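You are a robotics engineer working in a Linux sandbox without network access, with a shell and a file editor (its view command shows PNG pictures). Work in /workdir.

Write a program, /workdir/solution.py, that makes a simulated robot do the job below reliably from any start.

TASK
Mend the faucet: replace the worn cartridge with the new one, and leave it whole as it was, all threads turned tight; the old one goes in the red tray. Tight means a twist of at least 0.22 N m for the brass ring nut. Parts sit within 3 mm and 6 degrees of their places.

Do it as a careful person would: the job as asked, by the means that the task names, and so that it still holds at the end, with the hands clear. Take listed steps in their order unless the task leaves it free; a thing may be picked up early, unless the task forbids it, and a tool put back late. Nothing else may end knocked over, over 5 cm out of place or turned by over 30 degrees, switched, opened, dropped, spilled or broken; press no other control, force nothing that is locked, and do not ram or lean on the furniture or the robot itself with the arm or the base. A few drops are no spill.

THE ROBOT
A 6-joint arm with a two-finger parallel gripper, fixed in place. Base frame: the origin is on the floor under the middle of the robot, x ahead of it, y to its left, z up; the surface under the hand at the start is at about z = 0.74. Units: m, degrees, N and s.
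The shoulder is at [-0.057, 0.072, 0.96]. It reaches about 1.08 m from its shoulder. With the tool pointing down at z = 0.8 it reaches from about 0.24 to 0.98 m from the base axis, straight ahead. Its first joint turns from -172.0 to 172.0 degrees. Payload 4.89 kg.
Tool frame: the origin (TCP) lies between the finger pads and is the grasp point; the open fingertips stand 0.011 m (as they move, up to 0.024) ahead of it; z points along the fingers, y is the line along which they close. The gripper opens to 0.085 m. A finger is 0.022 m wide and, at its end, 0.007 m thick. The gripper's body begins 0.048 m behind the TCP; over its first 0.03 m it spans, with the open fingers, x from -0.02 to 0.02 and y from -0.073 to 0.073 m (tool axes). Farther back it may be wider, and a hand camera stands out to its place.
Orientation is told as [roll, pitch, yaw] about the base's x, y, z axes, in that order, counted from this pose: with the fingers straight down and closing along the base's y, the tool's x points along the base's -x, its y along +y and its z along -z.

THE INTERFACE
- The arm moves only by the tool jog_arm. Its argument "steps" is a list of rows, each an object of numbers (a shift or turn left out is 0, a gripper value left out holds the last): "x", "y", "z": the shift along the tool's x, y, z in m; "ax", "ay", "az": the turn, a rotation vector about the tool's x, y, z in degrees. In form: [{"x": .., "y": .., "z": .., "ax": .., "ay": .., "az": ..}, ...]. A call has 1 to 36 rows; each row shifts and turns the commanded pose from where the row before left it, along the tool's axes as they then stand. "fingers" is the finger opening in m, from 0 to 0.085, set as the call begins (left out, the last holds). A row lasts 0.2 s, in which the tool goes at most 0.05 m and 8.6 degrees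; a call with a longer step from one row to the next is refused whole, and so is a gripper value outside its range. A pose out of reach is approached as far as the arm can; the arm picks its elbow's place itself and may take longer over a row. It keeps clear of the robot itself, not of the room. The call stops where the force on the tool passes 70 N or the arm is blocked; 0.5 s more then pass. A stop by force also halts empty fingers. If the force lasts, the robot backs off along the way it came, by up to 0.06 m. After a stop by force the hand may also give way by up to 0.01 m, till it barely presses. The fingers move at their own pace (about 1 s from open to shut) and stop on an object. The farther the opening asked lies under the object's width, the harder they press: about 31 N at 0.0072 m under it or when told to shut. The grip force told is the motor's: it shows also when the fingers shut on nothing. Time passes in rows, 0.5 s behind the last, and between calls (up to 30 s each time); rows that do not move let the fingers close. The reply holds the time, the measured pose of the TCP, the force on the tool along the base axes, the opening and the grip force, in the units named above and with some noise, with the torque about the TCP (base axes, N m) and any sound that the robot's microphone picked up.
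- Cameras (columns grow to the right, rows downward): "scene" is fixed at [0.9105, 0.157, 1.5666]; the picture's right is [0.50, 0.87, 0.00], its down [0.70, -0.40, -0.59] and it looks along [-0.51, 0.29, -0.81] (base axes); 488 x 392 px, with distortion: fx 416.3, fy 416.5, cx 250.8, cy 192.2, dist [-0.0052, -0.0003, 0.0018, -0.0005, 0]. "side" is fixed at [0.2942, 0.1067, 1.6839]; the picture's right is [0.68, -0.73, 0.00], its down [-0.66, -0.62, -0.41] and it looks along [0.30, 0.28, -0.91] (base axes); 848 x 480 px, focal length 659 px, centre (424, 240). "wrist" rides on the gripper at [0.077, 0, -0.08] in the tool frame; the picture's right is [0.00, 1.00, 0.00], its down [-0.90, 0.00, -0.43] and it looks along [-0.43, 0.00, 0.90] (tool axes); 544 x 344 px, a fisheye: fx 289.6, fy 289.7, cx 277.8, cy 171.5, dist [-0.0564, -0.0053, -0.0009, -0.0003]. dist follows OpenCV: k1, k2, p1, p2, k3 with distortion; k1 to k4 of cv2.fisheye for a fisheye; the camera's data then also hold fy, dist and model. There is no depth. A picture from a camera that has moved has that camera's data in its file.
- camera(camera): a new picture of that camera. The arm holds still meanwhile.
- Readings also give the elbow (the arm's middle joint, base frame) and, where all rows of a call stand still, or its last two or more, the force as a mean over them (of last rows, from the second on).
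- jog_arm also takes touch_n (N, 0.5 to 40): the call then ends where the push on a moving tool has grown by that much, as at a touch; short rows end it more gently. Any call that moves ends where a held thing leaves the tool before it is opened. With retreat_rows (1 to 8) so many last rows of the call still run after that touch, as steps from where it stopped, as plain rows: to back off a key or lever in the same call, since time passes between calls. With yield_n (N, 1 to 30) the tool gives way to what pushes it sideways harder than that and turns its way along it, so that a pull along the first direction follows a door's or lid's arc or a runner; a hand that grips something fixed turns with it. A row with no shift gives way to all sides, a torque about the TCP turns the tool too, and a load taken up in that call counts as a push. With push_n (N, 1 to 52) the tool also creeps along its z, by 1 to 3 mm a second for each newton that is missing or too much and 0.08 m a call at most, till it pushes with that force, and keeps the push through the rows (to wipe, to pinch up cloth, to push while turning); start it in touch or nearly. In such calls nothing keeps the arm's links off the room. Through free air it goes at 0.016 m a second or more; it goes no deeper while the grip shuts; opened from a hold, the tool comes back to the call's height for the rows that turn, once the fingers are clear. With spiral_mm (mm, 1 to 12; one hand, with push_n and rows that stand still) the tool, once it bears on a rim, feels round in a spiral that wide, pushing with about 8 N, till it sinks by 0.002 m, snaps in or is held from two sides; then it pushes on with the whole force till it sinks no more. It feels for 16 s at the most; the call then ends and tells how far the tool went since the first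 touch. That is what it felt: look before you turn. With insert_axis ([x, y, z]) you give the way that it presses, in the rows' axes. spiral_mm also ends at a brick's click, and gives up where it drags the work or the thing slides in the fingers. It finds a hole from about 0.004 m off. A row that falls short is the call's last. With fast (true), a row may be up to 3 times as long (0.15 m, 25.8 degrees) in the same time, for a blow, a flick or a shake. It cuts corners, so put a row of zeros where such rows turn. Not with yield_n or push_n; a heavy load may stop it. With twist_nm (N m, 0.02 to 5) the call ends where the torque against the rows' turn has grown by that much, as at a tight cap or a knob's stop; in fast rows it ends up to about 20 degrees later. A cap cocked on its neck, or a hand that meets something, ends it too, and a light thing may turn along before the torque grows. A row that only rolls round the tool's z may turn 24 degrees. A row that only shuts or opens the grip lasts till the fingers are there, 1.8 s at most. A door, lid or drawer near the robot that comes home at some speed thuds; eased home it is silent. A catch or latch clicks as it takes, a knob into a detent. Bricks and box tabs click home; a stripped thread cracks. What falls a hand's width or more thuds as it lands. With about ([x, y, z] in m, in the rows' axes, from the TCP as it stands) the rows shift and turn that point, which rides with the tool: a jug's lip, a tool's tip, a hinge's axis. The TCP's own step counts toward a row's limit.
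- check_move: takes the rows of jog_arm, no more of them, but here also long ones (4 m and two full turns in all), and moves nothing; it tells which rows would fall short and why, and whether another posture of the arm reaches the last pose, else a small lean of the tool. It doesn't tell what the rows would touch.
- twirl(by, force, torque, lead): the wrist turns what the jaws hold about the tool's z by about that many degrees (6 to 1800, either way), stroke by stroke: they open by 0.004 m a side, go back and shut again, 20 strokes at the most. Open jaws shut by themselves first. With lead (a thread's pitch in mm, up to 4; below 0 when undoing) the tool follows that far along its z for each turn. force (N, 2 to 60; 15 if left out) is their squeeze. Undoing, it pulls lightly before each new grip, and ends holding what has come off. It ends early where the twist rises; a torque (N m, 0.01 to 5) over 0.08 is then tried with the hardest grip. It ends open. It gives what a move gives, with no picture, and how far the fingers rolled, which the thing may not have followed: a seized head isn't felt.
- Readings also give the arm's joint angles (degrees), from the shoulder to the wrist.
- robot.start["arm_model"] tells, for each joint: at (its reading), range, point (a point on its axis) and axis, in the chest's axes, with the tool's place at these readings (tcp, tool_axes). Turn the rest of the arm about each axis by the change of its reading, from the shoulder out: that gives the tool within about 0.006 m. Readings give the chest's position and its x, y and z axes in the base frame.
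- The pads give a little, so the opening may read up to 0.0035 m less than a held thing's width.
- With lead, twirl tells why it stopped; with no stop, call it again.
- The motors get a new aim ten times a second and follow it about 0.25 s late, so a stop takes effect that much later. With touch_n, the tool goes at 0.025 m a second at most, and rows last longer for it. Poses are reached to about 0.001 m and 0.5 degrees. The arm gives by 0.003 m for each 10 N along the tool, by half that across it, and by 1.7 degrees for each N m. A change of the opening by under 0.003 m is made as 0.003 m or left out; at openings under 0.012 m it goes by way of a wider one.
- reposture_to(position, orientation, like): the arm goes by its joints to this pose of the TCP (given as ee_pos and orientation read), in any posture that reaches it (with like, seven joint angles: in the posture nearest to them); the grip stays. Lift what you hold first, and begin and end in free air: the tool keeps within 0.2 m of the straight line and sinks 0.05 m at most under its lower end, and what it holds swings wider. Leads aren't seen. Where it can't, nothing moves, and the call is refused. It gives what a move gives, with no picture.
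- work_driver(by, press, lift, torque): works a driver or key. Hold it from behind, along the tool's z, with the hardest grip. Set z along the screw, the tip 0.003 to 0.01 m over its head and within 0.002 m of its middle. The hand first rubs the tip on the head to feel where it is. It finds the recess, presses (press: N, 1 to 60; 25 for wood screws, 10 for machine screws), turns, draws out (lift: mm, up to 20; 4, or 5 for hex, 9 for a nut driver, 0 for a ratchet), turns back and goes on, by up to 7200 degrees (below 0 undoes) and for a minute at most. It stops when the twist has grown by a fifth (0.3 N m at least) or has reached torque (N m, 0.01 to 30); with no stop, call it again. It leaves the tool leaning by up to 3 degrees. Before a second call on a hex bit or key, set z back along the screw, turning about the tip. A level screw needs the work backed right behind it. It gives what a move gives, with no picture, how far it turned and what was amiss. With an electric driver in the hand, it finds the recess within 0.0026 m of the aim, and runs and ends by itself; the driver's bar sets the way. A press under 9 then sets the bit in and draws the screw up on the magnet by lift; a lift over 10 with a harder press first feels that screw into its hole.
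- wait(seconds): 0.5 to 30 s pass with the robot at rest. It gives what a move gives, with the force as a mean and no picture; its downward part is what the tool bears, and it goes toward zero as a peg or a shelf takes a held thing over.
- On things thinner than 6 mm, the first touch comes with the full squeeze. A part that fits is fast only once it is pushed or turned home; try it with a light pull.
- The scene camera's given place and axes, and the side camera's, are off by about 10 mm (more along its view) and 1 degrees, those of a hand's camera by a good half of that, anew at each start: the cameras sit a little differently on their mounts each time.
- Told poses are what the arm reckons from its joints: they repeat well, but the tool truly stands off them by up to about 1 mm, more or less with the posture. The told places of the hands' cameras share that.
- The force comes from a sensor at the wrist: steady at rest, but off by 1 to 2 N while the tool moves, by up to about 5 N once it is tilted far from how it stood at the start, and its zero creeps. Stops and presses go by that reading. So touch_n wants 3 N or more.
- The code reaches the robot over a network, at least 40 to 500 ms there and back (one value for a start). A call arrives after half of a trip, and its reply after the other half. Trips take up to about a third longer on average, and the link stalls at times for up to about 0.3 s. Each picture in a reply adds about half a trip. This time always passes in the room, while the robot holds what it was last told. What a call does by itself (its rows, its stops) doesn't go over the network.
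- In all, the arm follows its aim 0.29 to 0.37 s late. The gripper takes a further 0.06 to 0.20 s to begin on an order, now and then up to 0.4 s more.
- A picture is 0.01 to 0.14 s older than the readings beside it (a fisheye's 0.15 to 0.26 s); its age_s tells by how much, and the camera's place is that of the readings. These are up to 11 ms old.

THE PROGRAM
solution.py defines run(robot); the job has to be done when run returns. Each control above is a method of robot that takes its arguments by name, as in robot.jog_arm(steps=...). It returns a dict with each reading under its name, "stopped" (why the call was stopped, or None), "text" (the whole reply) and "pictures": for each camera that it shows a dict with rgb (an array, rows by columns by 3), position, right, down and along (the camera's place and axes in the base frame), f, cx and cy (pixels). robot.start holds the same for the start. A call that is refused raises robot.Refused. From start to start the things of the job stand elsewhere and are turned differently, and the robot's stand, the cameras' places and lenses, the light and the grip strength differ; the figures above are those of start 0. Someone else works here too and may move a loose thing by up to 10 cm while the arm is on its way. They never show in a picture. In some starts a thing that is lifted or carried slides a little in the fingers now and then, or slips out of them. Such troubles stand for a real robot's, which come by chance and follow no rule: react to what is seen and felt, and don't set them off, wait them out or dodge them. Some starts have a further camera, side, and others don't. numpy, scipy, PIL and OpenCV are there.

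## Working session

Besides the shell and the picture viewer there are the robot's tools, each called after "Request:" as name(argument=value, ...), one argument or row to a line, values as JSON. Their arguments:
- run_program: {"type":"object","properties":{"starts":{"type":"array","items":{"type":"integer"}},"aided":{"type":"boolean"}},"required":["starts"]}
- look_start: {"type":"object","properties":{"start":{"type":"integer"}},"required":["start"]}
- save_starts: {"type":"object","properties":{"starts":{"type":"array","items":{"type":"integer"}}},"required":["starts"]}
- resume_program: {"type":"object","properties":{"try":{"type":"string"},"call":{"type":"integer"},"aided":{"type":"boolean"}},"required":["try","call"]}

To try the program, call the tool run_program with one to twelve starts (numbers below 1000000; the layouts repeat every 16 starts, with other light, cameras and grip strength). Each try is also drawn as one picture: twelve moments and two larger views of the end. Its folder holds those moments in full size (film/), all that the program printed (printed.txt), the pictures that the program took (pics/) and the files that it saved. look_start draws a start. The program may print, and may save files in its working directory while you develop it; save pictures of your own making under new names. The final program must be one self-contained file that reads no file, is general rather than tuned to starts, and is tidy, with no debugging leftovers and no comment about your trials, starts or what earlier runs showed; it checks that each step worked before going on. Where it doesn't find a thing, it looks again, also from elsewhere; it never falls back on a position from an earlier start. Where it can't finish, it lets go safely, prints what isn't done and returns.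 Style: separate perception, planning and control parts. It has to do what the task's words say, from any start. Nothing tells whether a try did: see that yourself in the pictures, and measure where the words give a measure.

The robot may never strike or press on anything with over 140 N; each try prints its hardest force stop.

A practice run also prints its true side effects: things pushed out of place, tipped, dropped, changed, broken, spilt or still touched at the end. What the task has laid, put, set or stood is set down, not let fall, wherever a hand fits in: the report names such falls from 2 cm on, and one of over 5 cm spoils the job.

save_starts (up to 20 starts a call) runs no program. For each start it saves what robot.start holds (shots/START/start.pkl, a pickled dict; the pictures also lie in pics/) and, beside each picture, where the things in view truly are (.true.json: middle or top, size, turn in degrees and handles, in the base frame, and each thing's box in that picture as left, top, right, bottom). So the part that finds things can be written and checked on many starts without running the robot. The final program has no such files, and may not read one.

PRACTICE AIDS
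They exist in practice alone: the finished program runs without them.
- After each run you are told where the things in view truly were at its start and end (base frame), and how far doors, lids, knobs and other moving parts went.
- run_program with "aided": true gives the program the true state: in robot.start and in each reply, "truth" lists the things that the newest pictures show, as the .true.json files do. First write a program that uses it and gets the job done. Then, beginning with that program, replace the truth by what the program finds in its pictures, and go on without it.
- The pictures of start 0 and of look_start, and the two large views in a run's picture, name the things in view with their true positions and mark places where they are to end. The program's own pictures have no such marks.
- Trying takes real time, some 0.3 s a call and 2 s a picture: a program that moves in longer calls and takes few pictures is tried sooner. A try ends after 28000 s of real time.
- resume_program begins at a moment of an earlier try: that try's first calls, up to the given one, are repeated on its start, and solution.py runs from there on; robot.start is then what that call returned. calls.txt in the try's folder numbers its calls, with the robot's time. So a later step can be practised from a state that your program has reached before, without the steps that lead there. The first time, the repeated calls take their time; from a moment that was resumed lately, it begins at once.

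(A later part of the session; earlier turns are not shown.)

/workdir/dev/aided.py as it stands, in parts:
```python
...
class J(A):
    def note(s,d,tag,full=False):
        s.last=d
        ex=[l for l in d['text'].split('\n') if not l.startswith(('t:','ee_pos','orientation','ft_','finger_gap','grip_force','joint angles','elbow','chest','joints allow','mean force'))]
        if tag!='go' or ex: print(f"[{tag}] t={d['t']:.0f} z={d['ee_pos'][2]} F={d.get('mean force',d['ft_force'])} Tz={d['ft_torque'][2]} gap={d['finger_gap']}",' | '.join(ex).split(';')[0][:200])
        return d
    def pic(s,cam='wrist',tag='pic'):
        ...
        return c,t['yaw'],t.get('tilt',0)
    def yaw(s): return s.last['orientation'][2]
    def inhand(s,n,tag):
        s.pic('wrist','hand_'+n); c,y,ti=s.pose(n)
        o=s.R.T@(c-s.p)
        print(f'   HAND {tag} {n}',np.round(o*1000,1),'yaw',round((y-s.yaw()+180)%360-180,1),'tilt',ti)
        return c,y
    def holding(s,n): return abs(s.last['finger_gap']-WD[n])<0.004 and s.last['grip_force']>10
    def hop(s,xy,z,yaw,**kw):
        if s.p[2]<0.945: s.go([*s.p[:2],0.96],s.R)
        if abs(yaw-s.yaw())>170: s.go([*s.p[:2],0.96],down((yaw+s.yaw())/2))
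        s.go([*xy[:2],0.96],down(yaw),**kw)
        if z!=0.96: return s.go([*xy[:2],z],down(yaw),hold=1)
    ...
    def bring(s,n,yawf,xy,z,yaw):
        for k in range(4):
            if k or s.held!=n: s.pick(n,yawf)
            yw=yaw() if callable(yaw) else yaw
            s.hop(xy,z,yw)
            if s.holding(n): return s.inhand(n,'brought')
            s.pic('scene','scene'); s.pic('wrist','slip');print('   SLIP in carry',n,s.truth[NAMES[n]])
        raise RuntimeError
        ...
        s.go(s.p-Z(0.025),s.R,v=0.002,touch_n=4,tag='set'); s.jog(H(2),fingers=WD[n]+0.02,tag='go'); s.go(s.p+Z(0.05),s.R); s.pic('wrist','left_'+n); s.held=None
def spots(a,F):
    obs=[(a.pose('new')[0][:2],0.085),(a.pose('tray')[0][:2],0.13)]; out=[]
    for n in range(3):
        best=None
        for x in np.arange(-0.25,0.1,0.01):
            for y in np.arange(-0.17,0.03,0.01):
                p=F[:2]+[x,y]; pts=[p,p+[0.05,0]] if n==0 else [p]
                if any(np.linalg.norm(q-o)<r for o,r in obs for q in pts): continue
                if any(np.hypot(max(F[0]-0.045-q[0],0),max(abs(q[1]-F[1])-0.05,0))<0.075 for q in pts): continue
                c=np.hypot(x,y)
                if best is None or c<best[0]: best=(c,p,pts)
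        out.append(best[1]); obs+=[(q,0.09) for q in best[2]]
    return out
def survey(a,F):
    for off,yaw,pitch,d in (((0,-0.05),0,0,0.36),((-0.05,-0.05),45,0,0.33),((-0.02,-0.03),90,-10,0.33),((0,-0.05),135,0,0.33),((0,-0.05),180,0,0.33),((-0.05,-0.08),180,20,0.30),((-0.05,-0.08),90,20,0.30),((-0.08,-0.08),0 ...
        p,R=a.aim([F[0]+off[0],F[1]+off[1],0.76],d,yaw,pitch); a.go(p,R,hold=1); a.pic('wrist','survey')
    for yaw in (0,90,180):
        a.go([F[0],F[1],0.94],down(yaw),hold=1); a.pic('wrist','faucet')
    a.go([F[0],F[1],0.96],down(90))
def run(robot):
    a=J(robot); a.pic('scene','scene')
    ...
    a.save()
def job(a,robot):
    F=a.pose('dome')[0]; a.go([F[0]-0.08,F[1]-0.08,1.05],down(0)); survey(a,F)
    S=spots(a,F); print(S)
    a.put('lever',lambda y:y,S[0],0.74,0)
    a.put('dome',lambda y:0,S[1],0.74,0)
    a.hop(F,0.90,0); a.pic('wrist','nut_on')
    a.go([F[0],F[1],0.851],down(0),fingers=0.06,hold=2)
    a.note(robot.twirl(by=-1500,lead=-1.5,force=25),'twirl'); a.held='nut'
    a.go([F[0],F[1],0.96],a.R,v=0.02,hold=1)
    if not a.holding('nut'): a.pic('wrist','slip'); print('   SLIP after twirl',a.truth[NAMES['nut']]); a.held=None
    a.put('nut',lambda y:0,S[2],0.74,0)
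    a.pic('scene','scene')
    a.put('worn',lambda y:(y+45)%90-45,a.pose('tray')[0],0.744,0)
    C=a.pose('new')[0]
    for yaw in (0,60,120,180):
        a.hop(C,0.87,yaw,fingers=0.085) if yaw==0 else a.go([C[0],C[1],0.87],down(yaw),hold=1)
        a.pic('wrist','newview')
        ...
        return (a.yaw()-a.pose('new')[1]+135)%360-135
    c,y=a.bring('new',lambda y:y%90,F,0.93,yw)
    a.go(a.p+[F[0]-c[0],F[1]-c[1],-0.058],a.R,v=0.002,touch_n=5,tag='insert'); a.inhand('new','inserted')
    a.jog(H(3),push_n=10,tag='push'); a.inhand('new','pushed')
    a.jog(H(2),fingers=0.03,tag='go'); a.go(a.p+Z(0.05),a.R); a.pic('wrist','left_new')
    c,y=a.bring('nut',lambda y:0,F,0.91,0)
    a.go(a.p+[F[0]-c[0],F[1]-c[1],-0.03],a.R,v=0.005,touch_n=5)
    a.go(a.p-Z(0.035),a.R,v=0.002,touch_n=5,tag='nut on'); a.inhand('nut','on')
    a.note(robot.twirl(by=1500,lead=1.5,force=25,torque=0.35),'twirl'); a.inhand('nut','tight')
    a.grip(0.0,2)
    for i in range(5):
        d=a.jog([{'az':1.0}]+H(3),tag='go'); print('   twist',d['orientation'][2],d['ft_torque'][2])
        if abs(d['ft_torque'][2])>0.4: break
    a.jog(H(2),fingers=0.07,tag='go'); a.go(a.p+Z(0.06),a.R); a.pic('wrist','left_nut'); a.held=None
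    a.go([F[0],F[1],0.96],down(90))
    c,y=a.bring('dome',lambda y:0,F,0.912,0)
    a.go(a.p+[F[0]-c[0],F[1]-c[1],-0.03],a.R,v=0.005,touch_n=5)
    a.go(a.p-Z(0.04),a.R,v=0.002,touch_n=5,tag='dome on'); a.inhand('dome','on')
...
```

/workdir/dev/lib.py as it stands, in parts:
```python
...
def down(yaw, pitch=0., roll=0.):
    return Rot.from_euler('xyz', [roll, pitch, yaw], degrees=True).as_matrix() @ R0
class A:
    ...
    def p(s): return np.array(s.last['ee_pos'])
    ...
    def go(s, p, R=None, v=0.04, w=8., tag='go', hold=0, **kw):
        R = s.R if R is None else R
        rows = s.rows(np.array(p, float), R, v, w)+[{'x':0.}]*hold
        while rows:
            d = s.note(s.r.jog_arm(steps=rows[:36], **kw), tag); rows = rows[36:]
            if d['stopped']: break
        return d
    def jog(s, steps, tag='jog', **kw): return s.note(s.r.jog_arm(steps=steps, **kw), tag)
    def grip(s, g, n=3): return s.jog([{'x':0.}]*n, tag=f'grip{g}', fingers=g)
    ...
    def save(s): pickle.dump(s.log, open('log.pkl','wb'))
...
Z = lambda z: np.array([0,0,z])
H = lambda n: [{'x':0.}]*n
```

```bash
cd /workdir; cat runs/011_start1/printed.txt | cut -c1-200 | head -48
```

```text
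[start] t=0 z=1.0943 F=[0.0, 0.0, 0.0] Tz=0.0 gap=0.0853 
[array([0.547, 0.5  ]), array([0.507, 0.63 ]), array([0.417, 0.64 ])]
[grip0.0] t=47 z=0.8871 F=[0.05, 0.0, 0.68] Tz=0.01 gap=0.04 
   HAND gripped lever [-0.3  0.8 26.1] yaw 0.1 tilt 0
[go] t=49 z=0.8989 F=[0.2, 0.2, -1.4] Tz=0.0 gap=0.04 heard: pop
   HAND lifted lever [-0.6 -0.  26.1] yaw 0.1 tilt 0
   HAND brought lever [-0.3  1.  26.6] yaw -0.5 tilt 0
[set] t=58 z=0.7658 F=[0.2, 0.2, -0.7] Tz=0.01 gap=0.04 stopped in row 10: the force on the tool changed by as much as was asked
[grip0.0] t=69 z=0.8522 F=[0.26, -0.3, 0.3] Tz=-0.01 gap=0.0527 
   HAND gripped dome [ 0.8  0.5 26.2] yaw 0.1 tilt 0
   HAND lifted dome [ 0.7  0.7 26.2] yaw 0.1 tilt 0
   HAND brought dome [ 0.5  0.8 26.4] yaw 0.1 tilt 1
[set] t=81 z=0.7666 F=[0.1, 0.0, 0.4] Tz=0.01 gap=0.0527 stopped in row 8: the force on the tool changed by as much as was asked
[twirl] t=162 z=0.8565 F=[0.42, -0.24, -0.64] Tz=0.0 gap=0.0685 fingers rolled: -910.0 | strokes: 6
   SLIP after twirl {'name': 'brass ring nut', 'centre': [0.637, 0.63, 0.84], 'size': [0.046, 0.046, 0.016], 'yaw': -170.0, 'tilt': 0, 'foot_top_z': [0.832, 0.848]}
[go] t=166 z=0.96 F=[0.2, -0.1, -0.6] Tz=0.0 gap=0.0853 out of reach, approached as far as the arm can: row 4 (row 4: joint 6 at its end (1 is at the shoulder)
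[go] t=167 z=0.9601 F=[0.2, 0.0, -0.5] Tz=0.01 gap=0.0853 out of reach, approached as far as the arm can: row 1 (row 1: joint 6 at its end (1 is at the shoulder)
[go] t=169 z=0.9603 F=[0.3, -0.2, -0.6] Tz=0.0 gap=0.0665 out of reach, approached as far as the arm can: row 1 (row 1: joint 6 at its end (1 is at the shoulder)
[grip0.0] t=171 z=0.9595 F=[0.14, -0.14, 0.18] Tz=0.0 gap=0.0 
   HAND gripped nut [  0.9   1.9 127.5] yaw -24.2 tilt 0
   SLIP in lift nut {'name': 'brass ring nut', 'centre': [0.637, 0.63, 0.84], 'size': [0.046, 0.046, 0.016], 'yaw': -170.0, 'tilt': 0, 'foot_top_z': [0.832, 0.848]}
[go] t=178 z=0.9603 F=[0.2, 0.1, 0.2] Tz=0.0 gap=0.0853 out of reach, approached as far as the arm can: row 1 (row 1: joint 6 at its end (1 is at the shoulder)
[go] t=179 z=0.9599 F=[-0.1, -0.1, 0.1] Tz=0.01 gap=0.0853 out of reach, approached as far as the arm can: row 1 (row 1: joint 6 at its end (1 is at the shoulder)
[go] t=181 z=0.96 F=[0.2, 0.1, -0.1] Tz=0.0 gap=0.0665 out of reach, approached as far as the arm can: row 1 (row 1: joint 6 at its end (1 is at the shoulder)
[grip0.0] t=183 z=0.9595 F=[0.11, 0.13, -0.17] Tz=0.0 gap=0.0 
   HAND gripped nut [  0.9   2.6 127.5] yaw -24.2 tilt 0
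   SLIP in lift nut {'name': 'brass ring nut', 'centre': [0.637, 0.63, 0.84], 'size': [0.046, 0.046, 0.016], 'yaw': -170.0, 'tilt': 0, 'foot_top_z': [0.832, 0.848]}
[go] t=190 z=0.9606 F=[-0.3, -0.1, -0.3] Tz=0.0 gap=0.0853 out of reach, approached as far as the arm can: row 1 (row 1: joint 6 at its end (1 is at the shoulder)
[go] t=191 z=0.9606 F=[-0.2, -0.2, 0.0] Tz=0.0 gap=0.0853 out of reach, approached as far as the arm can: row 1 (row 1: joint 6 at its end (1 is at the shoulder)
[go] t=193 z=0.9597 F=[0.3, -0.6, 0.2] Tz=0.01 gap=0.0665 out of reach, approached as far as the arm can: row 1 (row 1: joint 6 at its end (1 is at the shoulder)
[grip0.0] t=195 z=0.9597 F=[0.3, -0.64, 0.2] Tz=0.01 gap=0.0 
   HAND gripped nut [  0.8   4.  127.8] yaw -24.7 tilt 0
   SLIP in lift nut {'name': 'brass ring nut', 'centre': [0.637, 0.63, 0.84], 'size': [0.046, 0.046, 0.016], 'yaw': -170.0, 'tilt': 0, 'foot_top_z': [0.832, 0.848]}
[go] t=202 z=0.9604 F=[-0.3, 0.4, 0.7] Tz=0.02 gap=0.0848 out of reach, approached as far as the arm can: row 1 (row 1: joint 6 at its end (1 is at the shoulder)
[go] t=203 z=0.9602 F=[-0.1, 0.2, 0.3] Tz=0.01 gap=0.0848 out of reach, approached as far as the arm can: row 1 (row 1: joint 6 at its end (1 is at the shoulder)
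[go] t=205 z=0.9593 F=[0.3, -0.5, -0.7] Tz=0.0 gap=0.066 out of reach, approached as far as the arm can: row 1 (row 1: joint 6 at its end (1 is at the shoulder)
[grip0.0] t=207 z=0.9594 F=[0.26, -0.18, -0.58] Tz=0.0 gap=0.0 
   HAND gripped nut [  0.5   6.4 127.6] yaw -24.8 tilt 0
   SLIP in lift nut {'name': 'brass ring nut', 'centre': [0.637, 0.63, 0.84], 'size': [0.046, 0.046, 0.016], 'yaw': -170.0, 'tilt': 0, 'foot_top_z': [0.832, 0.848]}
GAVE UP
```

```bash
cd /workdir; grep -n twirl runs/011_start1/calls.txt; python3 - <<'EOF'
s=open('dev/aided.py').read()
s=s.replace("' | '.join(ex).split(';')[0][:200])","' | '.join(ex)[:(300 if tag=='twirl' else 45)])")
s=s.replace("""    def yaw(s): return s.last['orientation'][2]
""","""    def yaw(s):
        j=s.last['joint angles']; y=s.last['orientation'][2]
        return y+360*round((j[0]-j[6]-y)/360)
    def turn_to(s,yaw,dz=0.,**kw):
        d=yaw-s.yaw(); n=int(np.ceil(abs(d)/20))
        if abs(d)>1: return s.jog([{'az':-d/n,'z':-dz/n}]*n,**dict(dict(tag='go'),**kw))
""")
s=s.replace("""        if abs(yaw-s.yaw())>170: s.go([*s.p[:2],0.96],down((yaw+s.yaw())/2))
""","""        if abs(yaw-s.yaw())>100: s.turn_to(yaw)
""")
s=s.replace("""    a.go([F[0],F[1],0.851],down(0),fingers=0.06,hold=2)
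    a.note(robot.twirl(by=-1500,lead=-1.5,force=25),'twirl'); a.held='nut'
""","""    a.turn_to(-90); z=0.851
    for k in range(6):
        a.go([F[0],F[1],z],down(-90),fingers=0.06,hold=2); a.grip(0.0,1); a.held='nut'
        a.turn_to(180,0.0015*0.75,tag='undo'); z=a.p[2]
        d=a.go(a.p+Z(0.005),a.R,v=0.001,touch_n=6,tag='pull')
        if not d['stopped']: break
        a.go([F[0],F[1],z],a.R); a.jog(H(1),fingers=0.06,tag='go'); a.turn_to(-90)
""")
s=s.replace("a.go([F[0],F[1],0.96],down(90))\n    c,y=a.bring('dome'","a.turn_to(0)\n    c,y=a.bring('dome'")
s=s.replace("""    a.note(robot.twirl(by=1500,lead=1.5,force=25,torque=0.35),'twirl'); a.inhand('nut','tight')
""","""    for k in range(3):
        d=a.note(robot.twirl(by=1500,lead=1.5,force=25,torque=0.35),'twirl'); a.inhand('nut','tight')
        if 'twist' in d['text'] or 'tight' in d['text']: break
""")
s=s.replace("def job(a,robot):\n","def job(a,robot):\n    if robot.start['t']>1: pass\n")
open('dev/aided.py','w').write(s)
EOF
cat dev/lib.py dev/aided.py > solution.py
```

```text
66:66 161.5 s twirl
```

Request:
run_program(
  starts=[2,5],
  aided=true,
)

```text
start 2: the program ran to its end; ended at 618 s after 301 calls; force stops 1, the hardest at 70 N; side effects: none; picture: runs/012_start2/film.png
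truly, at the start (base frame, m): new cartridge middle [0.393, 0.53, 0.779], turned -161.0 degrees; chrome dome cover middle [0.587, 0.53, 0.841], turned 0.0 degrees; chrome lever middle [0.617, 0.53, 0.879], turned 0.0 degrees; red tray top [0.742, 0.399, 0.744], turned -14.0 degrees
truly, at the end (base frame, m): new cartridge middle [0.587, 0.529, 0.838], turned 0.0 degrees; chrome dome cover middle [0.587, 0.53, 0.841], turned 0.0 degrees; chrome lever middle [0.617, 0.529, 0.88], turned -1.0 degrees; worn cartridge middle [0.742, 0.398, 0.783], turned 0.0 degrees; red tray top [0.742, 0.399, 0.744], turned -14.0 degrees; red tray middle [0.742, 0.399, 0.754], turned -14.0 degrees; faucet leaflet middle [0.59, 0.755, 0.873], turned 9.0 degrees; green tube plug middle [0.242, 0.547, 0.748], turned 0.0 degrees; green tube middle [0.202, 0.435, 0.744]
=0.0528 stops so far: 1, the hardest at 70 N
   HAND brought dome [ 0.2  0.1 27. ] yaw -0.2 tilt 1
[go] t=565 z=0.882 F=[-0.1, -0.1, -0.6] Tz=0.0 gap=0.0528 stops so far: 1, the hardest at 70 N
[dome on] t=570 z=0.852 F=[0.3, 0.1, 0.3] Tz=0.01 gap=0.0528 stops so far: 1, the hardest at 70 N | stoppe
   HAND on dome [-0.1 -0.2 26. ] yaw -0.2 tilt 1
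[go] t=572 z=0.852 F=[0.2, -0.18, 0.22] Tz=0.01 gap=0.0752 stops so far: 1, the hardest at 70 N
[go] t=574 z=0.9115 F=[0.1, -0.4, -0.6] Tz=-0.01 gap=0.0752 stops so far: 1, the hardest at 70 N
[go] t=577 z=0.9598 F=[0.1, -0.7, -0.8] Tz=0.0 gap=0.0752 stops so far: 1, the hardest at 70 N
[go] t=580 z=0.9602 F=[-0.2, 0.5, -0.4] Tz=0.01 gap=0.0851 stops so far: 1, the hardest at 70 N
[go] t=582 z=0.8055 F=[0.1, -0.4, -0.1] Tz=0.01 gap=0.0851 stops so far: 1, the hardest at 70 N
[go] t=584 z=0.7668 F=[0.09, 0.07, -0.22] Tz=0.01 gap=0.0601 stops so far: 1, the hardest at 70 N
[grip0.0] t=586 z=0.767 F=[-0.13, -0.17, -0.02] Tz=0.0 gap=0.0399 stops so far: 1, the hardest at 70 N
   HAND gripped lever [-0.6 -0.  27. ] yaw -0.9 tilt 0
[go] t=589 z=0.7783 F=[0.0, -0.2, -1.9] Tz=0.0 gap=0.0399 stops so far: 1, the hardest at 70 N
[go] t=592 z=0.9601 F=[-0.2, -0.3, -1.7] Tz=0.0 gap=0.0399 stops so far: 1, the hardest at 70 N
   HAND lifted lever [-1.2  0.1 27.1] yaw -0.9 tilt 0
[go] t=596 z=0.9597 F=[0.4, -0.4, -1.2] Tz=-0.01 gap=0.0399 stops so far: 1, the hardest at 70 N
[go] t=598 z=0.9127 F=[-0.1, -0.2, -1.0] Tz=0.01 gap=0.0399 stops so far: 1, the hardest at 70 N
   HAND brought lever [-1.  -0.3 31.7] yaw -3.5 tilt 3
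[lever on] t=603 z=0.8898 F=[-0.2, 0.0, 0.7] Tz=0.0 gap=0.0399 stops so far: 1, the hardest at 70 N | stoppe
   HAND on lever [-1.3  0.2 27.8] yaw -3.5 tilt 0
[push] t=605 z=0.8893 F=[-0.89, -1.09, 5.48] Tz=-0.01 gap=0.0399 stops so far: 1, the hardest at 70 N
   HAND pushed lever [-0.9 -0.1 27.3] yaw -3.5 tilt 0
[push] t=608 z=0.8893 F=[-0.82, 0.21, 11.92] Tz=-0.02 gap=0.0399 stops so far: 1, the hardest at 70 N
   HAND pushed lever [-0.8 -0.  27.3] yaw -3.5 tilt 0
[push] t=610 z=0.8892 F=[-2.08, -0.95, 18.03] Tz=-0.01 gap=0.0399 stops so far: 1, the hardest at 70 N
   HAND pushed lever [-0.6  0.1 27.2] yaw -3.5 tilt 0
[go] t=614 z=0.8895 F=[0.06, -0.33, -0.02] Tz=0.0 gap=0.0749 stops so far: 1, the hardest at 70 N
[go] t=615 z=0.9398 F=[0.0, -0.2, -0.8] Tz=-0.01 gap=0.0749 stops so far: 1, the hardest at 70 N
[go] t=618 z=1.0498 F=[0.0, -0.7, -0.2] Tz=-0.01 gap=0.0749 stops so far: 1, the hardest at 70 N

start 5: the program ran to its end; ended at 435 s after 255 calls; force stops 0; side effects: none; picture: runs/012_start5/film.png
truly, at the start (base frame, m): new cartridge middle [0.496, 0.393, 0.779], turned -29.0 degrees; chrome dome cover middle [0.637, 0.53, 0.841], turned 0.0 degrees; chrome lever middle [0.667, 0.53, 0.879], turned 0.0 degrees; red tray top [0.831, 0.453, 0.744], turned 7.0 degrees; green tube plug middle [0.212, 0.547, 0.748], turned 0.0 degrees; green tube plug middle [0.292, 0.547, 0.748], turned 0.0 degrees; red tube plug middle [0.159, 0.547, 0.748], turned 0.0 degrees; green tube middle [0.252, 0.434, 0.744]; red tube plug middle [0.079, 0.547, 0.748], turned 0.0 degrees; red tube middle [0.119, 0.435, 0.744]
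truly, at the end (base frame, m): new cartridge middle [0.637, 0.528, 0.838], turned 0.0 degrees; chrome dome cover middle [0.637, 0.53, 0.841], turned 0.0 degrees; chrome lever middle [0.667, 0.53, 0.88], turned 0.0 degrees; worn cartridge middle [0.831, 0.452, 0.783], turned 0.0 degrees; red tray top [0.831, 0.453, 0.744], turned 7.0 degrees; faucet leaflet middle [0.612, 0.741, 0.873], turned 3.0 degrees; green tube plug middle [0.292, 0.547, 0.748], turned 0.0 degrees; green tube middle [0.252, 0.434, 0.744]; red tray middle [0.831, 0.453, 0.754], turned 7.0 degrees
 0.016], 'yaw': 90.0, 'tilt': 0, 'foot_top_z': [0.74, 0.756]}
[grip0.0] t=244 z=0.764 F=[0.08, 0.66, 0.23] Tz=0.0 gap=0.046 
   HAND gripped nut [ 0.6  0.3 24. ] yaw 90.0 tilt 0
   HAND lifted nut [ 1.3  0.3 24.3] yaw 90.0 tilt 0
   HAND brought nut [ 0.4  0.  23.6] yaw 90.0 tilt 0
[nut on] t=257 z=0.8566 F=[0.2, -0.1, 0.8] Tz=-0.01 gap=0.046 stopped in row 14: the force on the tool chan
   HAND on nut [ 0.9  0.5 24.6] yaw 90.0 tilt 0
[twirl] t=326 z=0.8518 F=[-0.28, 0.44, 0.04] Tz=-0.01 gap=0.0697 fingers rolled: 1020.0 | strokes: 7
   HAND tight nut [ 0.4 -0.4 23.8] yaw -89.7 tilt 0
[twirl] t=353 z=0.8509 F=[0.01, 0.76, -0.1] Tz=-0.01 gap=0.0688 fingers rolled: 84.0 | strokes: 3 | stopped: the twist at the wrist rose to the torque asked for
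   HAND tight nut [-0.2  0.3 22.9] yaw 90.5 tilt 0
[grip0.0] t=355 z=0.8509 F=[0.1, 0.74, 0.27] Tz=-0.06 gap=0.046 
   twist -27.8 0.29
   twist -28.5 0.64
[grip0.0] t=370 z=0.7658 F=[0.15, 0.37, 0.41] Tz=0.0 gap=0.0529 
   HAND gripped dome [ 0.4  0.5 25.8] yaw 0.0 tilt 0
   HAND lifted dome [-0.3  0.1 25.7] yaw 0.0 tilt 0
   HAND brought dome [-0.3  0.7 26.4] yaw 0.0 tilt 0
[dome on] t=384 z=0.8521 F=[0.0, 0.7, 0.6] Tz=0.0 gap=0.0529 stopped in row 19: the force on the tool chan
   HAND on dome [ 0.4  0.6 26.1] yaw 0.0 tilt 0
   MOVED chrome lever [0.666, 0.401, 0.758] 2.0 -> [0.669, 0.337, 0.758] -5.0 0 t 390.8
[grip0.0] t=399 z=0.7688 F=[-0.09, 0.36, 5.21] Tz=0.0 gap=0.0313 
   HAND gripped lever [ -2.3 -10.9  28.8] yaw -3.7 tilt 0
[go] t=401 z=0.7759 F=[-0.2, 0.7, -0.5] Tz=-0.02 gap=0.0313 stopped in row 4: the held thing left the too
   SLIP in lift lever {'name': 'chrome lever', 'centre': [0.67, 0.324, 0.758], 'size': [0.1, 0.04, 0.036], 'yaw': -9.0, 'tilt': 0, 'foot_top_z': [0.74, 0.776]}
[grip0.0] t=412 z=0.7661 F=[-0.05, 0.19, 0.23] Tz=0.0 gap=0.04 
   HAND gripped lever [-0.1  0.4 26.1] yaw 0.0 tilt 0
   HAND lifted lever [ 0.1  0.3 26.7] yaw 0.0 tilt 0
   HAND brought lever [ 0.5  0.6 26.3] yaw -0.1 tilt 0
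[lever on] t=425 z=0.8888 F=[-0.1, 0.3, 1.1] Tz=0.01 gap=0.04 stopped in row 15: the force on the tool chan
   HAND on lever [ 0.7  0.6 26.8] yaw -0.1 tilt 0
[push] t=427 z=0.8886 F=[-0.73, 0.16, 5.77] Tz=0.0 gap=0.04 
   HAND pushed lever [ 0.7  0.6 26.6] yaw -0.1 tilt 0
[push] t=428 z=0.8886 F=[-1.82, -0.46, 11.86] Tz=0.0 gap=0.04 
   HAND pushed lever [ 0.8  0.5 26.6] yaw -0.1 tilt 0
[push] t=430 z=0.8884 F=[-2.79, -1.16, 17.65] Tz=-0.01 gap=0.04 
   HAND pushed lever [-0.1  0.5 26.4] yaw -0.1 tilt 0
```

```bash
cd /workdir; ls runs; cat runs/012_start2/printed.txt | cut -c1-300 | head -48
```

```text
002_start0
003_start0
004_start0
005_start0
006_start0
007_start0
008_start0
009_start0
010_start0
011_start1
012_start2
012_start5
[start] t=0 z=1.0626 F=[0.0, 0.0, 0.0] Tz=0.0 gap=0.0851 
[array([0.557, 0.4  ]), array([0.467, 0.47 ]), array([0.467, 0.38 ])]
[grip0.0] t=57 z=0.887 F=[0.03, -0.47, 0.02] Tz=-0.01 gap=0.0399 
   HAND gripped lever [ 0.9 -0.1 26. ] yaw 0.1 tilt 0
[go] t=59 z=0.8987 F=[-0.1, -0.3, -1.5] Tz=-0.02 gap=0.0399 heard: pop
   HAND lifted lever [ 0.5 -0.1 26. ] yaw 0.1 tilt 0
   HAND brought lever [ 1.3  0.3 25. ] yaw 0.0 tilt 0
[set] t=70 z=0.7656 F=[-0.2, 0.2, 0.0] Tz=0.0 gap=0.0399 stopped in row 9: the force on the tool chang
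[grip0.0] t=85 z=0.8524 F=[-0.06, -0.15, 0.02] Tz=0.0 gap=0.0528 
   HAND gripped dome [-0.4 -0.3 26.4] yaw 0.1 tilt 0
   HAND lifted dome [-0.1  0.2 26.8] yaw 0.1 tilt 0
   HAND brought dome [ 2.5 -0.1 26.3] yaw 0.1 tilt 1
[set] t=98 z=0.7663 F=[0.0, -0.2, 0.0] Tz=0.01 gap=0.0528 stopped in row 8: the force on the tool chang
[grip0.0] t=115 z=0.8516 F=[-0.42, -0.25, 0.43] Tz=0.03 gap=0.0459 
[undo] t=118 z=0.8529 F=[0.2, 4.5, -1.7] Tz=-0.04 gap=0.0459 
[pull] t=120 z=0.8529 F=[0.0, 0.6, -0.9] Tz=0.02 gap=0.0459 stopped in row 6: the force on the tool chang
[grip0.0] t=132 z=0.8532 F=[-0.05, -0.26, 0.11] Tz=-0.03 gap=0.0459 
[undo] t=136 z=0.8543 F=[0.3, 0.0, 0.1] Tz=-0.05 gap=0.0459 
[pull] t=138 z=0.8543 F=[-0.5, -0.4, -1.2] Tz=0.02 gap=0.0459 stopped in row 5: the force on the tool chang
[grip0.0] t=149 z=0.8545 F=[0.01, 0.13, -0.14] Tz=0.0 gap=0.0459 
[undo] t=153 z=0.8557 F=[-2.9, 0.4, 0.2] Tz=-0.04 gap=0.0459 
[pull] t=155 z=0.8557 F=[-0.7, -0.1, -0.3] Tz=0.03 gap=0.0459 stopped in row 6: the force on the tool chang
[grip0.0] t=166 z=0.855 F=[0.23, -0.14, -0.23] Tz=-0.02 gap=0.0459 
[undo] t=170 z=0.8563 F=[-0.4, 3.4, -0.1] Tz=-0.04 gap=0.0459 
[pull] t=172 z=0.8563 F=[-0.5, 0.2, -0.2] Tz=0.01 gap=0.0459 stopped in row 5: the force on the tool chang
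[grip0.0] t=183 z=0.8569 F=[-0.26, -0.32, -0.36] Tz=-0.02 gap=0.0459 
[undo] t=187 z=0.8569 F=[0.0, -0.4, -1.3] Tz=0.01 gap=0.0459 
[pull] t=189 z=0.8622 F=[0.1, -0.3, -1.5] Tz=-0.01 gap=0.0459 
[go] t=200 z=0.7796 F=[0.0, -1.3, 1.6] Tz=0.0 gap=0.0 stopped in row 6: the held thing left the too
   SLIP in carry nut {'name': 'brass ring nut', 'centre': [0.469, 0.396, 0.748], 'size': [0.046, 0.046, 0.016], 'yaw': 90.0, 'tilt': 0, 'foot_top_z': [0.74, 0.756]}
[go] t=203 z=0.8524 F=[-0.2, -0.2, -1.0] Tz=-0.01 gap=0.0 stopped in row 3: the held thing left the too
[grip0.0] t=212 z=0.7643 F=[-0.14, -0.11, 0.16] Tz=-0.01 gap=0.0459 
   HAND gripped nut [-0.8 -0.6 24.3] yaw 90.2 tilt 0
   HAND lifted nut [-0.9 -0.5 24.8] yaw 90.2 tilt 0
   HAND brought nut [-0.3 -0.1 24.7] yaw 89.7 tilt 0
[set] t=226 z=0.7643 F=[-0.3, -0.1, 0.6] Tz=-0.01 gap=0.0459 stopped in row 8: the force on the tool chang
[grip0.0] t=242 z=0.8777 F=[-0.2, -0.29, -0.03] Tz=0.0 gap=0.0092 
   HAND gripped worn [-0.3 -0.7 78.7] yaw -0.3 tilt 0
   HAND lifted worn [-0.2 -0.7 78.9] yaw -0.3 tilt 0
   HAND brought worn [-0.1 -0.5 80.9] yaw 0.2 tilt 0
[set] t=255 z=0.825 F=[0.2, -0.4, 0.4] Tz=0.0 gap=0.0092 stopped in row 8: the force on the tool chang
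[grip0.0] t=292 z=0.8193 F=[-0.26, -0.29, 0.07] Tz=0.01 gap=0.0092 
   HAND gripped new [-0.3 -0.1 79.3] yaw -179.9 tilt 0
   HAND lifted new [-0.8 -0.1 79.5] yaw -179.9 tilt 0
   HAND brought new [-1.1  0.4 79.3] yaw -179.7 tilt 0
[insert] t=312 z=0.8783 F=[-0.2, -0.6, -0.1] Tz=-0.01 gap=0.0092 stopped in row 30: the force on the tool chan
   HAND inserted new [-0.5  0.7 79.3] yaw -179.7 tilt 0
[push] t=314 z=0.8782 F=[-1.45, -1.39, 8.51] Tz=0.0 gap=0.0092 
```

```bash
cd /workdir; sed -n '49,90p' runs/012_start2/printed.txt | sed 's/stops so far: 1, the hardest at 70 N//' | grep -v '^\[go\].*gap=[0-9.]* *$' | cut -c1-220; echo; grep -E 'SLIP|MOVED|left the|pull|undo' runs/012_start5/printed.txt | cut -c1-170; grep HAND runs/012_start5/printed.txt | head -20
```

```text
   HAND pushed new [-0.6  0.8 79.2] yaw -179.7 tilt 0
[grip0.0] t=334 z=0.7642 F=[-0.32, -0.43, 0.11] Tz=0.01 gap=0.0459 
   HAND gripped nut [-0.  -0.3 24.2] yaw 89.9 tilt 0
   HAND lifted nut [-0.6 -0.2 30.5] yaw 89.9 tilt 0
[go] t=343 z=0.9602 F=[-0.1, -0.4, -0.4] Tz=0.0 gap=0.0248 heard: thud | stopped in row 5: the held thin
   SLIP in carry nut {'name': 'brass ring nut', 'centre': [0.548, 0.445, 0.748], 'size': [0.046, 0.046, 0.016], 'yaw': 85.0, 'tilt': 0, 'foot_top_z': [0.74, 0.756]}
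[grip0.0] t=357 z=0.7721 F=[-5.71, 5.99, 23.14] Tz=0.0 gap=0.0393  | stoppe
   MOVED chrome lever [0.586, 0.398, 0.758] 8.0 -> [0.581, 0.405, 0.758] 49.0 0 t 356.6
   HAND gripped nut [  0.3 -24.   31.4] yaw 88.0 tilt 0
   SLIP in lift nut {'name': 'brass ring nut', 'centre': [0.549, 0.424, 0.748], 'size': [0.046, 0.046, 0.016], 'yaw': 88.0, 'tilt': 0, 'foot_top_z': [0.74, 0.756]}
[grip0.0] t=376 z=0.7792 F=[-1.14, 6.23, 28.68] Tz=0.13 gap=0.0 
   MOVED chrome lever [0.581, 0.405, 0.758] 49.0 -> [0.58, 0.415, 0.758] 67.0 0 t 375.8
   HAND gripped nut [ 4.5 -4.5 39. ] yaw 95.8 tilt 0
[go] t=380 z=0.8171 F=[0.1, -0.4, -0.7] Tz=-0.01 gap=0.0  | stoppe
   SLIP in lift nut {'name': 'brass ring nut', 'centre': [0.547, 0.422, 0.748], 'size': [0.046, 0.046, 0.016], 'yaw': 95.0, 'tilt': 0, 'foot_top_z': [0.74, 0.756]}
[grip0.0] t=396 z=0.7795 F=[-0.86, 6.86, 27.36] Tz=-0.05 gap=0.0 
   MOVED chrome lever [0.579, 0.414, 0.758] 70.0 -> [0.589, 0.426, 0.758] 79.0 0 t 395.5
   HAND gripped nut [  6.1 -12.1  39.2] yaw 101.8 tilt 0
[go] t=400 z=0.8184 F=[0.1, -0.6, -0.8] Tz=-0.01 gap=0.0  | stoppe
   SLIP in lift nut {'name': 'brass ring nut', 'centre': [0.543, 0.412, 0.748], 'size': [0.046, 0.046, 0.016], 'yaw': 102.0, 'tilt': 0, 'foot_top_z': [0.74, 0.756]}
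[grip0.0] t=414 z=0.764 F=[-0.01, -0.08, -0.36] Tz=0.0 gap=0.0475 
   HAND gripped nut [ 0.2 -0.8 24. ] yaw 101.9 tilt 0

[undo] t=86 z=0.8527 F=[3.3, -1.0, 0.5] Tz=-0.05 gap=0.046 
[pull] t=88 z=0.8527 F=[3.1, -1.4, 0.6] Tz=-0.04 gap=0.046 stopped in row 6: the force on the tool chang
[undo] t=101 z=0.8542 F=[-0.4, 0.6, 0.2] Tz=-0.04 gap=0.046 
[pull] t=103 z=0.8543 F=[-1.5, -0.1, -0.3] Tz=-0.01 gap=0.046 stopped in row 5: the force on the tool chang
[undo] t=115 z=0.8553 F=[2.4, 0.1, -2.0] Tz=-0.06 gap=0.046 
[pull] t=117 z=0.8553 F=[2.3, -1.3, -0.1] Tz=-0.04 gap=0.046 stopped in row 6: the force on the tool chang
[undo] t=130 z=0.8565 F=[0.3, 0.1, 0.2] Tz=-0.06 gap=0.046 
[pull] t=132 z=0.8565 F=[-0.4, -0.4, -1.4] Tz=-0.02 gap=0.046 stopped in row 5: the force on the tool chang
[undo] t=145 z=0.8575 F=[-0.2, 0.0, -0.7] Tz=-0.01 gap=0.046 
[pull] t=146 z=0.8628 F=[-0.2, 0.5, -1.5] Tz=-0.01 gap=0.046 
[go] t=234 z=0.8565 F=[-0.1, 0.2, -0.1] Tz=-0.02 gap=0.012 stopped in row 5: the held thing left the too
   SLIP in lift nut {'name': 'brass ring nut', 'centre': [0.436, 0.469, 0.748], 'size': [0.046, 0.046, 0.016], 'yaw': 90.0, 'tilt': 0, 'foot_top_z': [0.74, 0.756]}
   MOVED chrome lever [0.666, 0.401, 0.758] 2.0 -> [0.669, 0.337, 0.758] -5.0 0 t 390.8
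[go] t=401 z=0.7759 F=[-0.2, 0.7, -0.5] Tz=-0.02 gap=0.0313 stopped in row 4: the held thing left the too
   SLIP in lift lever {'name': 'chrome lever', 'centre': [0.67, 0.324, 0.758], 'size': [0.1, 0.04, 0.036], 'yaw': -9.0, 'tilt': 0, 'foot_top_z': [0.74, 0.776]}
   HAND gripped lever [ 0.3  0.4 26.6] yaw 0.3 tilt 0
   HAND lifted lever [ 0.5 -0.3 26.1] yaw 0.3 tilt 0
   HAND brought lever [ 0.2  0.3 31.4] yaw 2.2 tilt 4
   HAND gripped dome [-0.3  0.1 26.9] yaw 0.3 tilt 0
   HAND lifted dome [-0.5 -0.2 26.9] yaw 0.3 tilt 0
   HAND brought dome [-0.4  0.2 32.4] yaw -0.1 tilt 0
   HAND brought nut [ 0.4  0.3 28.7] yaw 90.0 tilt 0
   HAND gripped worn [ 0.5  0.2 79.2] yaw 0.0 tilt 0
   HAND lifted worn [ 0.7 -0.1 79.8] yaw 0.0 tilt 0
   HAND brought worn [ 0.2 -0.3 79.8] yaw 0.0 tilt 1
   HAND gripped new [ 0.4  0.2 79.2] yaw -90.0 tilt 0
   HAND lifted new [-0.1 -0.2 78.9] yaw -90.0 tilt 0
   HAND brought new [-0.2  0.6 79.3] yaw -90.4 tilt 0
   HAND inserted new [ 0.3  0.4 79.3] yaw -90.4 tilt 0
   HAND pushed new [ 0.3  0.3 79.2] yaw -90.4 tilt 0
   HAND gripped nut [ 0.3 -0.1 24.5] yaw 89.7 tilt 0
   HAND gripped nut [ 0.6  0.3 24. ] yaw 90.0 tilt 0
   HAND lifted nut [ 1.3  0.3 24.3] yaw 90.0 tilt 0
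   HAND brought nut [ 0.4  0.  23.6] yaw 90.0 tilt 0
   HAND on nut [ 0.9  0.5 24.6] yaw 90.0 tilt 0
```

```bash
cd /workdir; python3 - <<'EOF'
import pickle
L=pickle.load(open('runs/012_start5/log.pkl','rb'))
print([(t,round(d['t'])) for t,d in L if 'new' in t])
EOF
awk '$2>205 && $2<216' runs/012_start5/calls.txt; grep -E '^\[(insert|push)' runs/012_start5/printed.txt | head -2 | cut -c1-60
```

```text
[('newview', 186), ('newview', 188), ('newview', 191), ('newview', 193), ('over_new', 200), ('hand_new', 203), ('hand_new', 207), ('hand_new', 210), ('hand_new', 217), ('hand_new', 218), ('left_new', 222)]
145 206.9 s jog_arm
146 207.0 s camera
147 208.7 s jog_arm
148 209.8 s jog_arm
149 209.9 s camera
[insert] t=217 z=0.8783 F=[0.1, 1.0, 0.7] Tz=0.0 gap=0.0092 
[push] t=218 z=0.8782 F=[-0.63, -0.21, 7.46] Tz=0.02 gap=0.0
```

```bash
cd /workdir; python3 - <<'EOF'
s=open('dev/aided.py').read()
open('dev/jlib.py','w').write(s[:s.index('def spots(')])
EOF
cat > dev/e8.py <<'EOF'
def run(robot):
    a=J(robot); a.held='new'; a.pic('scene'); a.pic()
    F=np.array([0.637,0.53,0]); y0=a.yaw()
    def trial(n,dx,dy,dyaw,z0,z1,y0):
        a.go(F+[dx,dy,z0],down(y0+dyaw))
        d=a.go(F+[dx,dy,z1],down(y0+dyaw),v=0.003,touch_n=5,tag='go')
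        print('TRIAL',n,dx,dy,dyaw,'z',a.p[2],'F',d['ft_force'],'xy',np.round((a.p-F)[:2]*1000,1))
    import builtins
    a.note=lambda d,tag,full=False:(setattr(a,'last',d),d)[1]
    for dx,dy,dyaw in [(0.0012,0,0),(0.002,0,0),(0.003,0,0),(0,0.002,0),(0,0,5),(0,0,9),(0,0,14),(0,0,90)]:
        trial('new',dx,dy,dyaw,0.923,0.872,y0); a.go([*a.p[:2],0.925],a.R,v=0.01)
        if not a.holding('new'): print('lost'); return
    a.inhand('new','after')
    trial('new',0.003,0.002,0,0.923,0.872,y0)
    d=robot.jog_arm(steps=H(3),push_n=10,spiral_mm=5); print(d['text'][-330:]); a.last=d; print(d['t'],a.p); a.inhand('new','spiral')
    a.save()
EOF
cat dev/lib.py dev/jlib.py dev/e8.py > solution.py
```

```text
(no output)
```

Request:
resume_program(
  try="012_start5",
  call=149,
  aided=true,
)

```text
start 5: the program ran to its end; ended at 265 s after 31 calls; force stops 0; side effects: mixer cartridge is still touched; picture: runs/013_start5/film.png
truly, at the start (base frame, m): new cartridge middle [0.496, 0.393, 0.779], turned -29.0 degrees; chrome dome cover middle [0.637, 0.53, 0.841], turned 0.0 degrees; chrome lever middle [0.667, 0.53, 0.879], turned 0.0 degrees; red tray top [0.831, 0.453, 0.744], turned 7.0 degrees; green tube plug middle [0.212, 0.547, 0.748], turned 0.0 degrees; green tube plug middle [0.292, 0.547, 0.748], turned 0.0 degrees; red tube plug middle [0.159, 0.547, 0.748], turned 0.0 degrees; green tube middle [0.252, 0.434, 0.744]; red tube plug middle [0.079, 0.547, 0.748], turned 0.0 degrees; red tube middle [0.119, 0.435, 0.744]
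truly, at the end (base frame, m): new cartridge middle [0.637, 0.529, 0.838], turned 1.0 degrees; chrome dome cover middle [0.507, 0.529, 0.755], turned 0.0 degrees; brass ring nut middle [0.437, 0.47, 0.748], turned 90.0 degrees; chrome lever middle [0.666, 0.401, 0.758], turned 2.0 degrees; worn cartridge middle [0.831, 0.452, 0.783], turned 0.0 degrees; red tray top [0.831, 0.453, 0.744], turned 7.0 degrees; faucet leaflet middle [0.612, 0.741, 0.873], turned 3.0 degrees; red tray middle [0.831, 0.453, 0.754], turned 7.0 degrees; green tube plug middle [0.292, 0.547, 0.748], turned 0.0 degrees; green tube middle [0.252, 0.434, 0.744]; green tube plug middle [0.212, 0.547, 0.748], turned 0.0 degrees
[start] t=210 z=0.9294 F=[-0.6, 0.3, -0.3] Tz=0.0 gap=0.0092 taken
TRIAL new 0.0012 0 0 z 0.8784 F [0.3, 0.0, 0.5] xy [0.5 0. ]
TRIAL new 0.002 0 0 z 0.916 F [-0.7, 0.5, 0.1] xy [1.6 0.1]
TRIAL new 0.003 0 0 z 0.9156 F [-0.4, 0.7, -0.1] xy [1.8 0.5]
TRIAL new 0 0.002 0 z 0.9173 F [0.2, 0.7, 0.4] xy [-0.1  2.7]
TRIAL new 0 0 5 z 0.8783 F [0.0, 0.1, 0.4] xy [0.3 0. ]
TRIAL new 0 0 9 z 0.8874 F [-0.4, -0.2, 0.6] xy [0.3 0.4]
TRIAL new 0 0 14 z 0.8881 F [0.2, 0.4, 1.2] xy [-0.3 -0.6]
TRIAL new 0 0 90 z 0.8883 F [-0.5, 0.7, 1.3] xy [-0.1  0.2]
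   HAND after new [ 0.5 -0.3 79.7] yaw -90.4 tilt 0
TRIAL new 0.003 0.002 0 z 0.9173 F [-0.5, 0.2, 1.0] xy [3.2 2. ]
w a turn about the tool's z of: [230.0, -110.0]
the tool went since the first touch: [-0.0025, -0.0016, -0.0388]
chest position: [0.0001, 0.0001, 0.9601]
chest axes: [[1.0, 0.0, 0.0], [0.0, 1.0, 0.0], [0.0, 0.0, 1.0]]
stopped in row 3: it sank and bears again, or is held from two sides; the commanded pose is now the measured one
265.0 [0.6375 0.5303 0.8784]
   HAND spiral new [-0.3 -0.3 79.4] yaw -89.5 tilt 1
```

```bash
cd /workdir; cat > dev/e9.py <<'EOF'
def run(robot):
    a=J(robot); a.held='new'; a.pic('scene'); a.pic()
    F=np.array([0.637,0.53,0])
    def trial(n,dx,dy,dyaw,z0,z1,y0,up=True):
        a.go(F+[dx,dy,z0],down(y0+dyaw)); a.go(F+[dx,dy,z0],down(y0+dyaw))
        d=a.go(F+[dx,dy,z1],down(y0+dyaw),v=0.003,touch_n=5,tag='go')
        print('TRIAL',n,dx,dy,dyaw,'z',a.p[2],'F',d['ft_force'],'xy',np.round((a.p-F)[:2]*1000,1))
        if up: a.go([*a.p[:2],z0],a.R,v=0.01)
    def note(d,tag,full=False):
        a.last=d
        if 'heard' in d: print('  heard',d['heard'],tag)
        return d
    a.note=note
    a.jog(H(2),fingers=0.03); a.go(a.p+Z(0.05),a.R)
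    c,y=a.bring('nut',lambda y:0,F,0.91,0)
    for dx,dy in [(0.001,0),(0.002,0),(0.003,0),(0,0.0015)]: trial('nut',dx,dy,0,0.88,0.85,0)
    a.turn_to(180); trial('nut',0,0,0,0.88,0.85,180,False)
    for k in range(6):
        d=a.turn_to(-90,push_n=5,twist_nm=0.15) ; a.inhand('nut','stroke'); print(a.yaw(),a.p,d['ft_force'],d['ft_torque'],d['stopped'],d['t'])
        if d['stopped']: break
        a.jog(H(1),fingers=0.06); a.turn_to(180); a.grip(0.0,1)
    for i in range(14):
        d=a.jog([{'az':0.5}]+H(3)); print('   twist',a.yaw(),d['ft_torque'][2])
        if abs(d['ft_torque'][2])>1.0: break
    a.inhand('nut','tight')
    a.jog(H(2),fingers=0.07); a.go(a.p+Z(0.06),a.R); a.turn_to(0)
    c,y=a.bring('dome',lambda y:0,F,0.912,0)
    for dx,dy in [(0.001,0),(0.002,0),(0.003,0),(0,0.002)]: trial('dome',dx,dy,0,0.885,0.845,0)
    trial('dome',0,0,0,0.885,0.845,0,False)
    a.jog(H(2),fingers=0.075); a.go(a.p+Z(0.06),a.R)
    c,y=a.bring('lever',lambda y:y,F,0.912,0)
    for dx,dy,dyaw in [(0.001,0,0),(0.002,0,0),(0.003,0,0),(0,0.002,0),(0,0,6),(0,0,12),(0,0,20)]: trial('lever',dx,dy,dyaw,0.912,0.88,0)
    trial('lever',0,0,0,0.912,0.88,0,False)
    for f in (10,20,30,40):
        d=a.jog(H(5),push_n=f,tag=f'push{f}'); print(f,a.p,d['mean force']); a.inhand('lever','pushed')
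    for i in range(12):
        d=a.jog([{'z':-0.0015}]+H(2),tag='pull'); print(a.p[2],d['mean force'])
    a.save()
EOF
cat dev/lib.py dev/jlib.py dev/e9.py > solution.py; tail -1 runs/013_start5/calls.txt
```

```text
180 265.0 s camera
```

Request:
resume_program(
  try="013_start5",
  call=180,
  aided=true,
)

```text
start 5: the program ran to its end; ended at 506 s after 178 calls; force stops 0; side effects: mixer dome is still touched; mixer lever is still touched; picture: runs/014_start5/film.png
truly, at the start (base frame, m): new cartridge middle [0.496, 0.393, 0.779], turned -29.0 degrees; chrome dome cover middle [0.637, 0.53, 0.841], turned 0.0 degrees; chrome lever middle [0.667, 0.53, 0.879], turned 0.0 degrees; red tray top [0.831, 0.453, 0.744], turned 7.0 degrees; green tube plug middle [0.212, 0.547, 0.748], turned 0.0 degrees; green tube plug middle [0.292, 0.547, 0.748], turned 0.0 degrees; red tube plug middle [0.159, 0.547, 0.748], turned 0.0 degrees; green tube middle [0.252, 0.434, 0.744]; red tube plug middle [0.079, 0.547, 0.748], turned 0.0 degrees; red tube middle [0.119, 0.435, 0.744]
truly, at the end (base frame, m): new cartridge middle [0.637, 0.529, 0.838], turned 0.0 degrees; chrome dome cover middle [0.637, 0.53, 0.841], turned 0.0 degrees; chrome lever middle [0.667, 0.529, 0.879], turned -1.0 degrees; worn cartridge middle [0.831, 0.452, 0.783], turned 0.0 degrees; red tray top [0.831, 0.453, 0.744], turned 7.0 degrees; faucet leaflet middle [0.612, 0.741, 0.873], turned 3.0 degrees; red tray middle [0.831, 0.453, 0.754], turned 7.0 degrees; green tube plug middle [0.292, 0.547, 0.748], turned 0.0 degrees; green tube middle [0.252, 0.434, 0.744]; green tube plug middle [0.212, 0.547, 0.748], turned 0.0 degrees
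 0.5293 0.8514] [-1.4, 0.3, 5.6] [-0.26, -0.13, 0.06] None 348.3
   HAND stroke nut [-0.  -0.1 21. ] yaw 81.5 tilt 0
164.5 [0.6368 0.5298 0.849 ] [1.4, 4.0, -0.3] [0.03, -0.13, -0.55] stopped in row 3: the torque grew by the amount asked; the commanded pose is now the measured one 356.2
   twist 167.5 -0.1
   twist 167.2 0.23
   twist 166.8 0.17
   twist 166.4 0.14
   twist 166.0 0.14
   twist 165.3 0.07
   twist 164.9 0.08
   twist 164.5 0.09
   twist 164.0 -0.06
   twist 163.4 0.21
   twist 162.9 0.07
   twist 162.2 -0.17
   twist 161.6 -0.03
   twist 161.1 -0.06
   HAND tight nut [ 0.  -0.4 21.7] yaw 84.9 tilt 0
   HAND gripped dome [-0.4 -0.1 25.9] yaw 0.4 tilt 0
   HAND lifted dome [-0.1 -0.4 25.9] yaw 0.4 tilt 0
   HAND brought dome [-0.5  0.4 26. ] yaw -0.1 tilt 0
TRIAL dome 0.001 0 0 z 0.8685 F [0.2, 0.7, -0.5] xy [0.5 0.4]
TRIAL dome 0.002 0 0 z 0.87 F [0.0, 0.6, 0.4] xy [2.6 0.2]
TRIAL dome 0.003 0 0 z 0.8701 F [0.2, 0.4, 0.6] xy [3.1 0. ]
TRIAL dome 0 0.002 0 z 0.8698 F [0.5, 0.5, 0.5] xy [0.1 2.1]
TRIAL dome 0 0 0 z 0.852 F [0.1, 0.7, 0.6] xy [-0.6  0.1]
   HAND gripped lever [-0.7  0.1 26.4] yaw -0.1 tilt 0
   HAND lifted lever [-0.2  0.4 26.3] yaw -0.1 tilt 0
   HAND brought lever [-0.6  0.  27.3] yaw -1.0 tilt 0
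TRIAL lever 0.001 0 0 z 0.889 F [-0.7, 0.2, 0.2] xy [ 0.4 -0.3]
TRIAL lever 0.002 0 0 z 0.9018 F [-1.4, 0.8, -0.3] xy [1.6 0. ]
TRIAL lever 0.003 0 0 z 0.9024 F [-1.5, 0.6, -0.5] xy [2.  0.2]
TRIAL lever 0 0.002 0 z 0.9005 F [0.0, -0.1, -1.9] xy [-0.1  1. ]
TRIAL lever 0 0 6 z 0.9009 F [-0.1, 0.5, -1.8] xy [-0.1 -0.1]
TRIAL lever 0 0 12 z 0.9012 F [-0.3, 0.5, 0.2] xy [-0.3  0. ]
TRIAL lever 0 0 20 z 0.9015 F [-0.6, 0.1, 0.2] xy [-0.4 -0.4]
TRIAL lever 0 0 0 z 0.889 F [-0.9, 0.7, 0.5] xy [-0.1 -0.1]
10 [0.637  0.5299 0.8888] [-1.61, -0.2, 7.45]
   HAND pushed lever [ 0.   0.7 26.8] yaw -0.9 tilt 0
20 [0.637  0.5298 0.8885] [-2.66, -0.6, 17.25]
   HAND pushed lever [ 0.1  0.7 26.5] yaw -0.9 tilt 0
  heard snap push30
30 [0.637  0.5295 0.8859] [-4.67, -2.45, 25.13]
   HAND pushed lever [ 0.2 -0.  24.9] yaw -0.9 tilt 0
40 [0.638  0.5296 0.8759] [-2.82, -2.75, 29.03]
   HAND pushed lever [ 1.2 -0.2 14.9] yaw -0.9 tilt 0
0.8759 [-3.01, -2.93, 31.12]
0.8759 [-2.58, -2.52, 30.28]
0.8759 [-2.18, -2.24, 28.26]
0.8759 [-1.49, -1.76, 24.72]
0.876 [-1.08, -1.39, 22.72]
0.876 [-0.34, -0.85, 19.04]
0.876 [0.05, -0.58, 17.15]
0.876 [0.73, -0.13, 13.62]
0.876 [1.15, 0.1, 11.54]
0.876 [1.91, 0.5, 8.0]
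0.876 [2.32, 0.72, 5.99]
0.876 [3.02, 1.19, 2.38]
```

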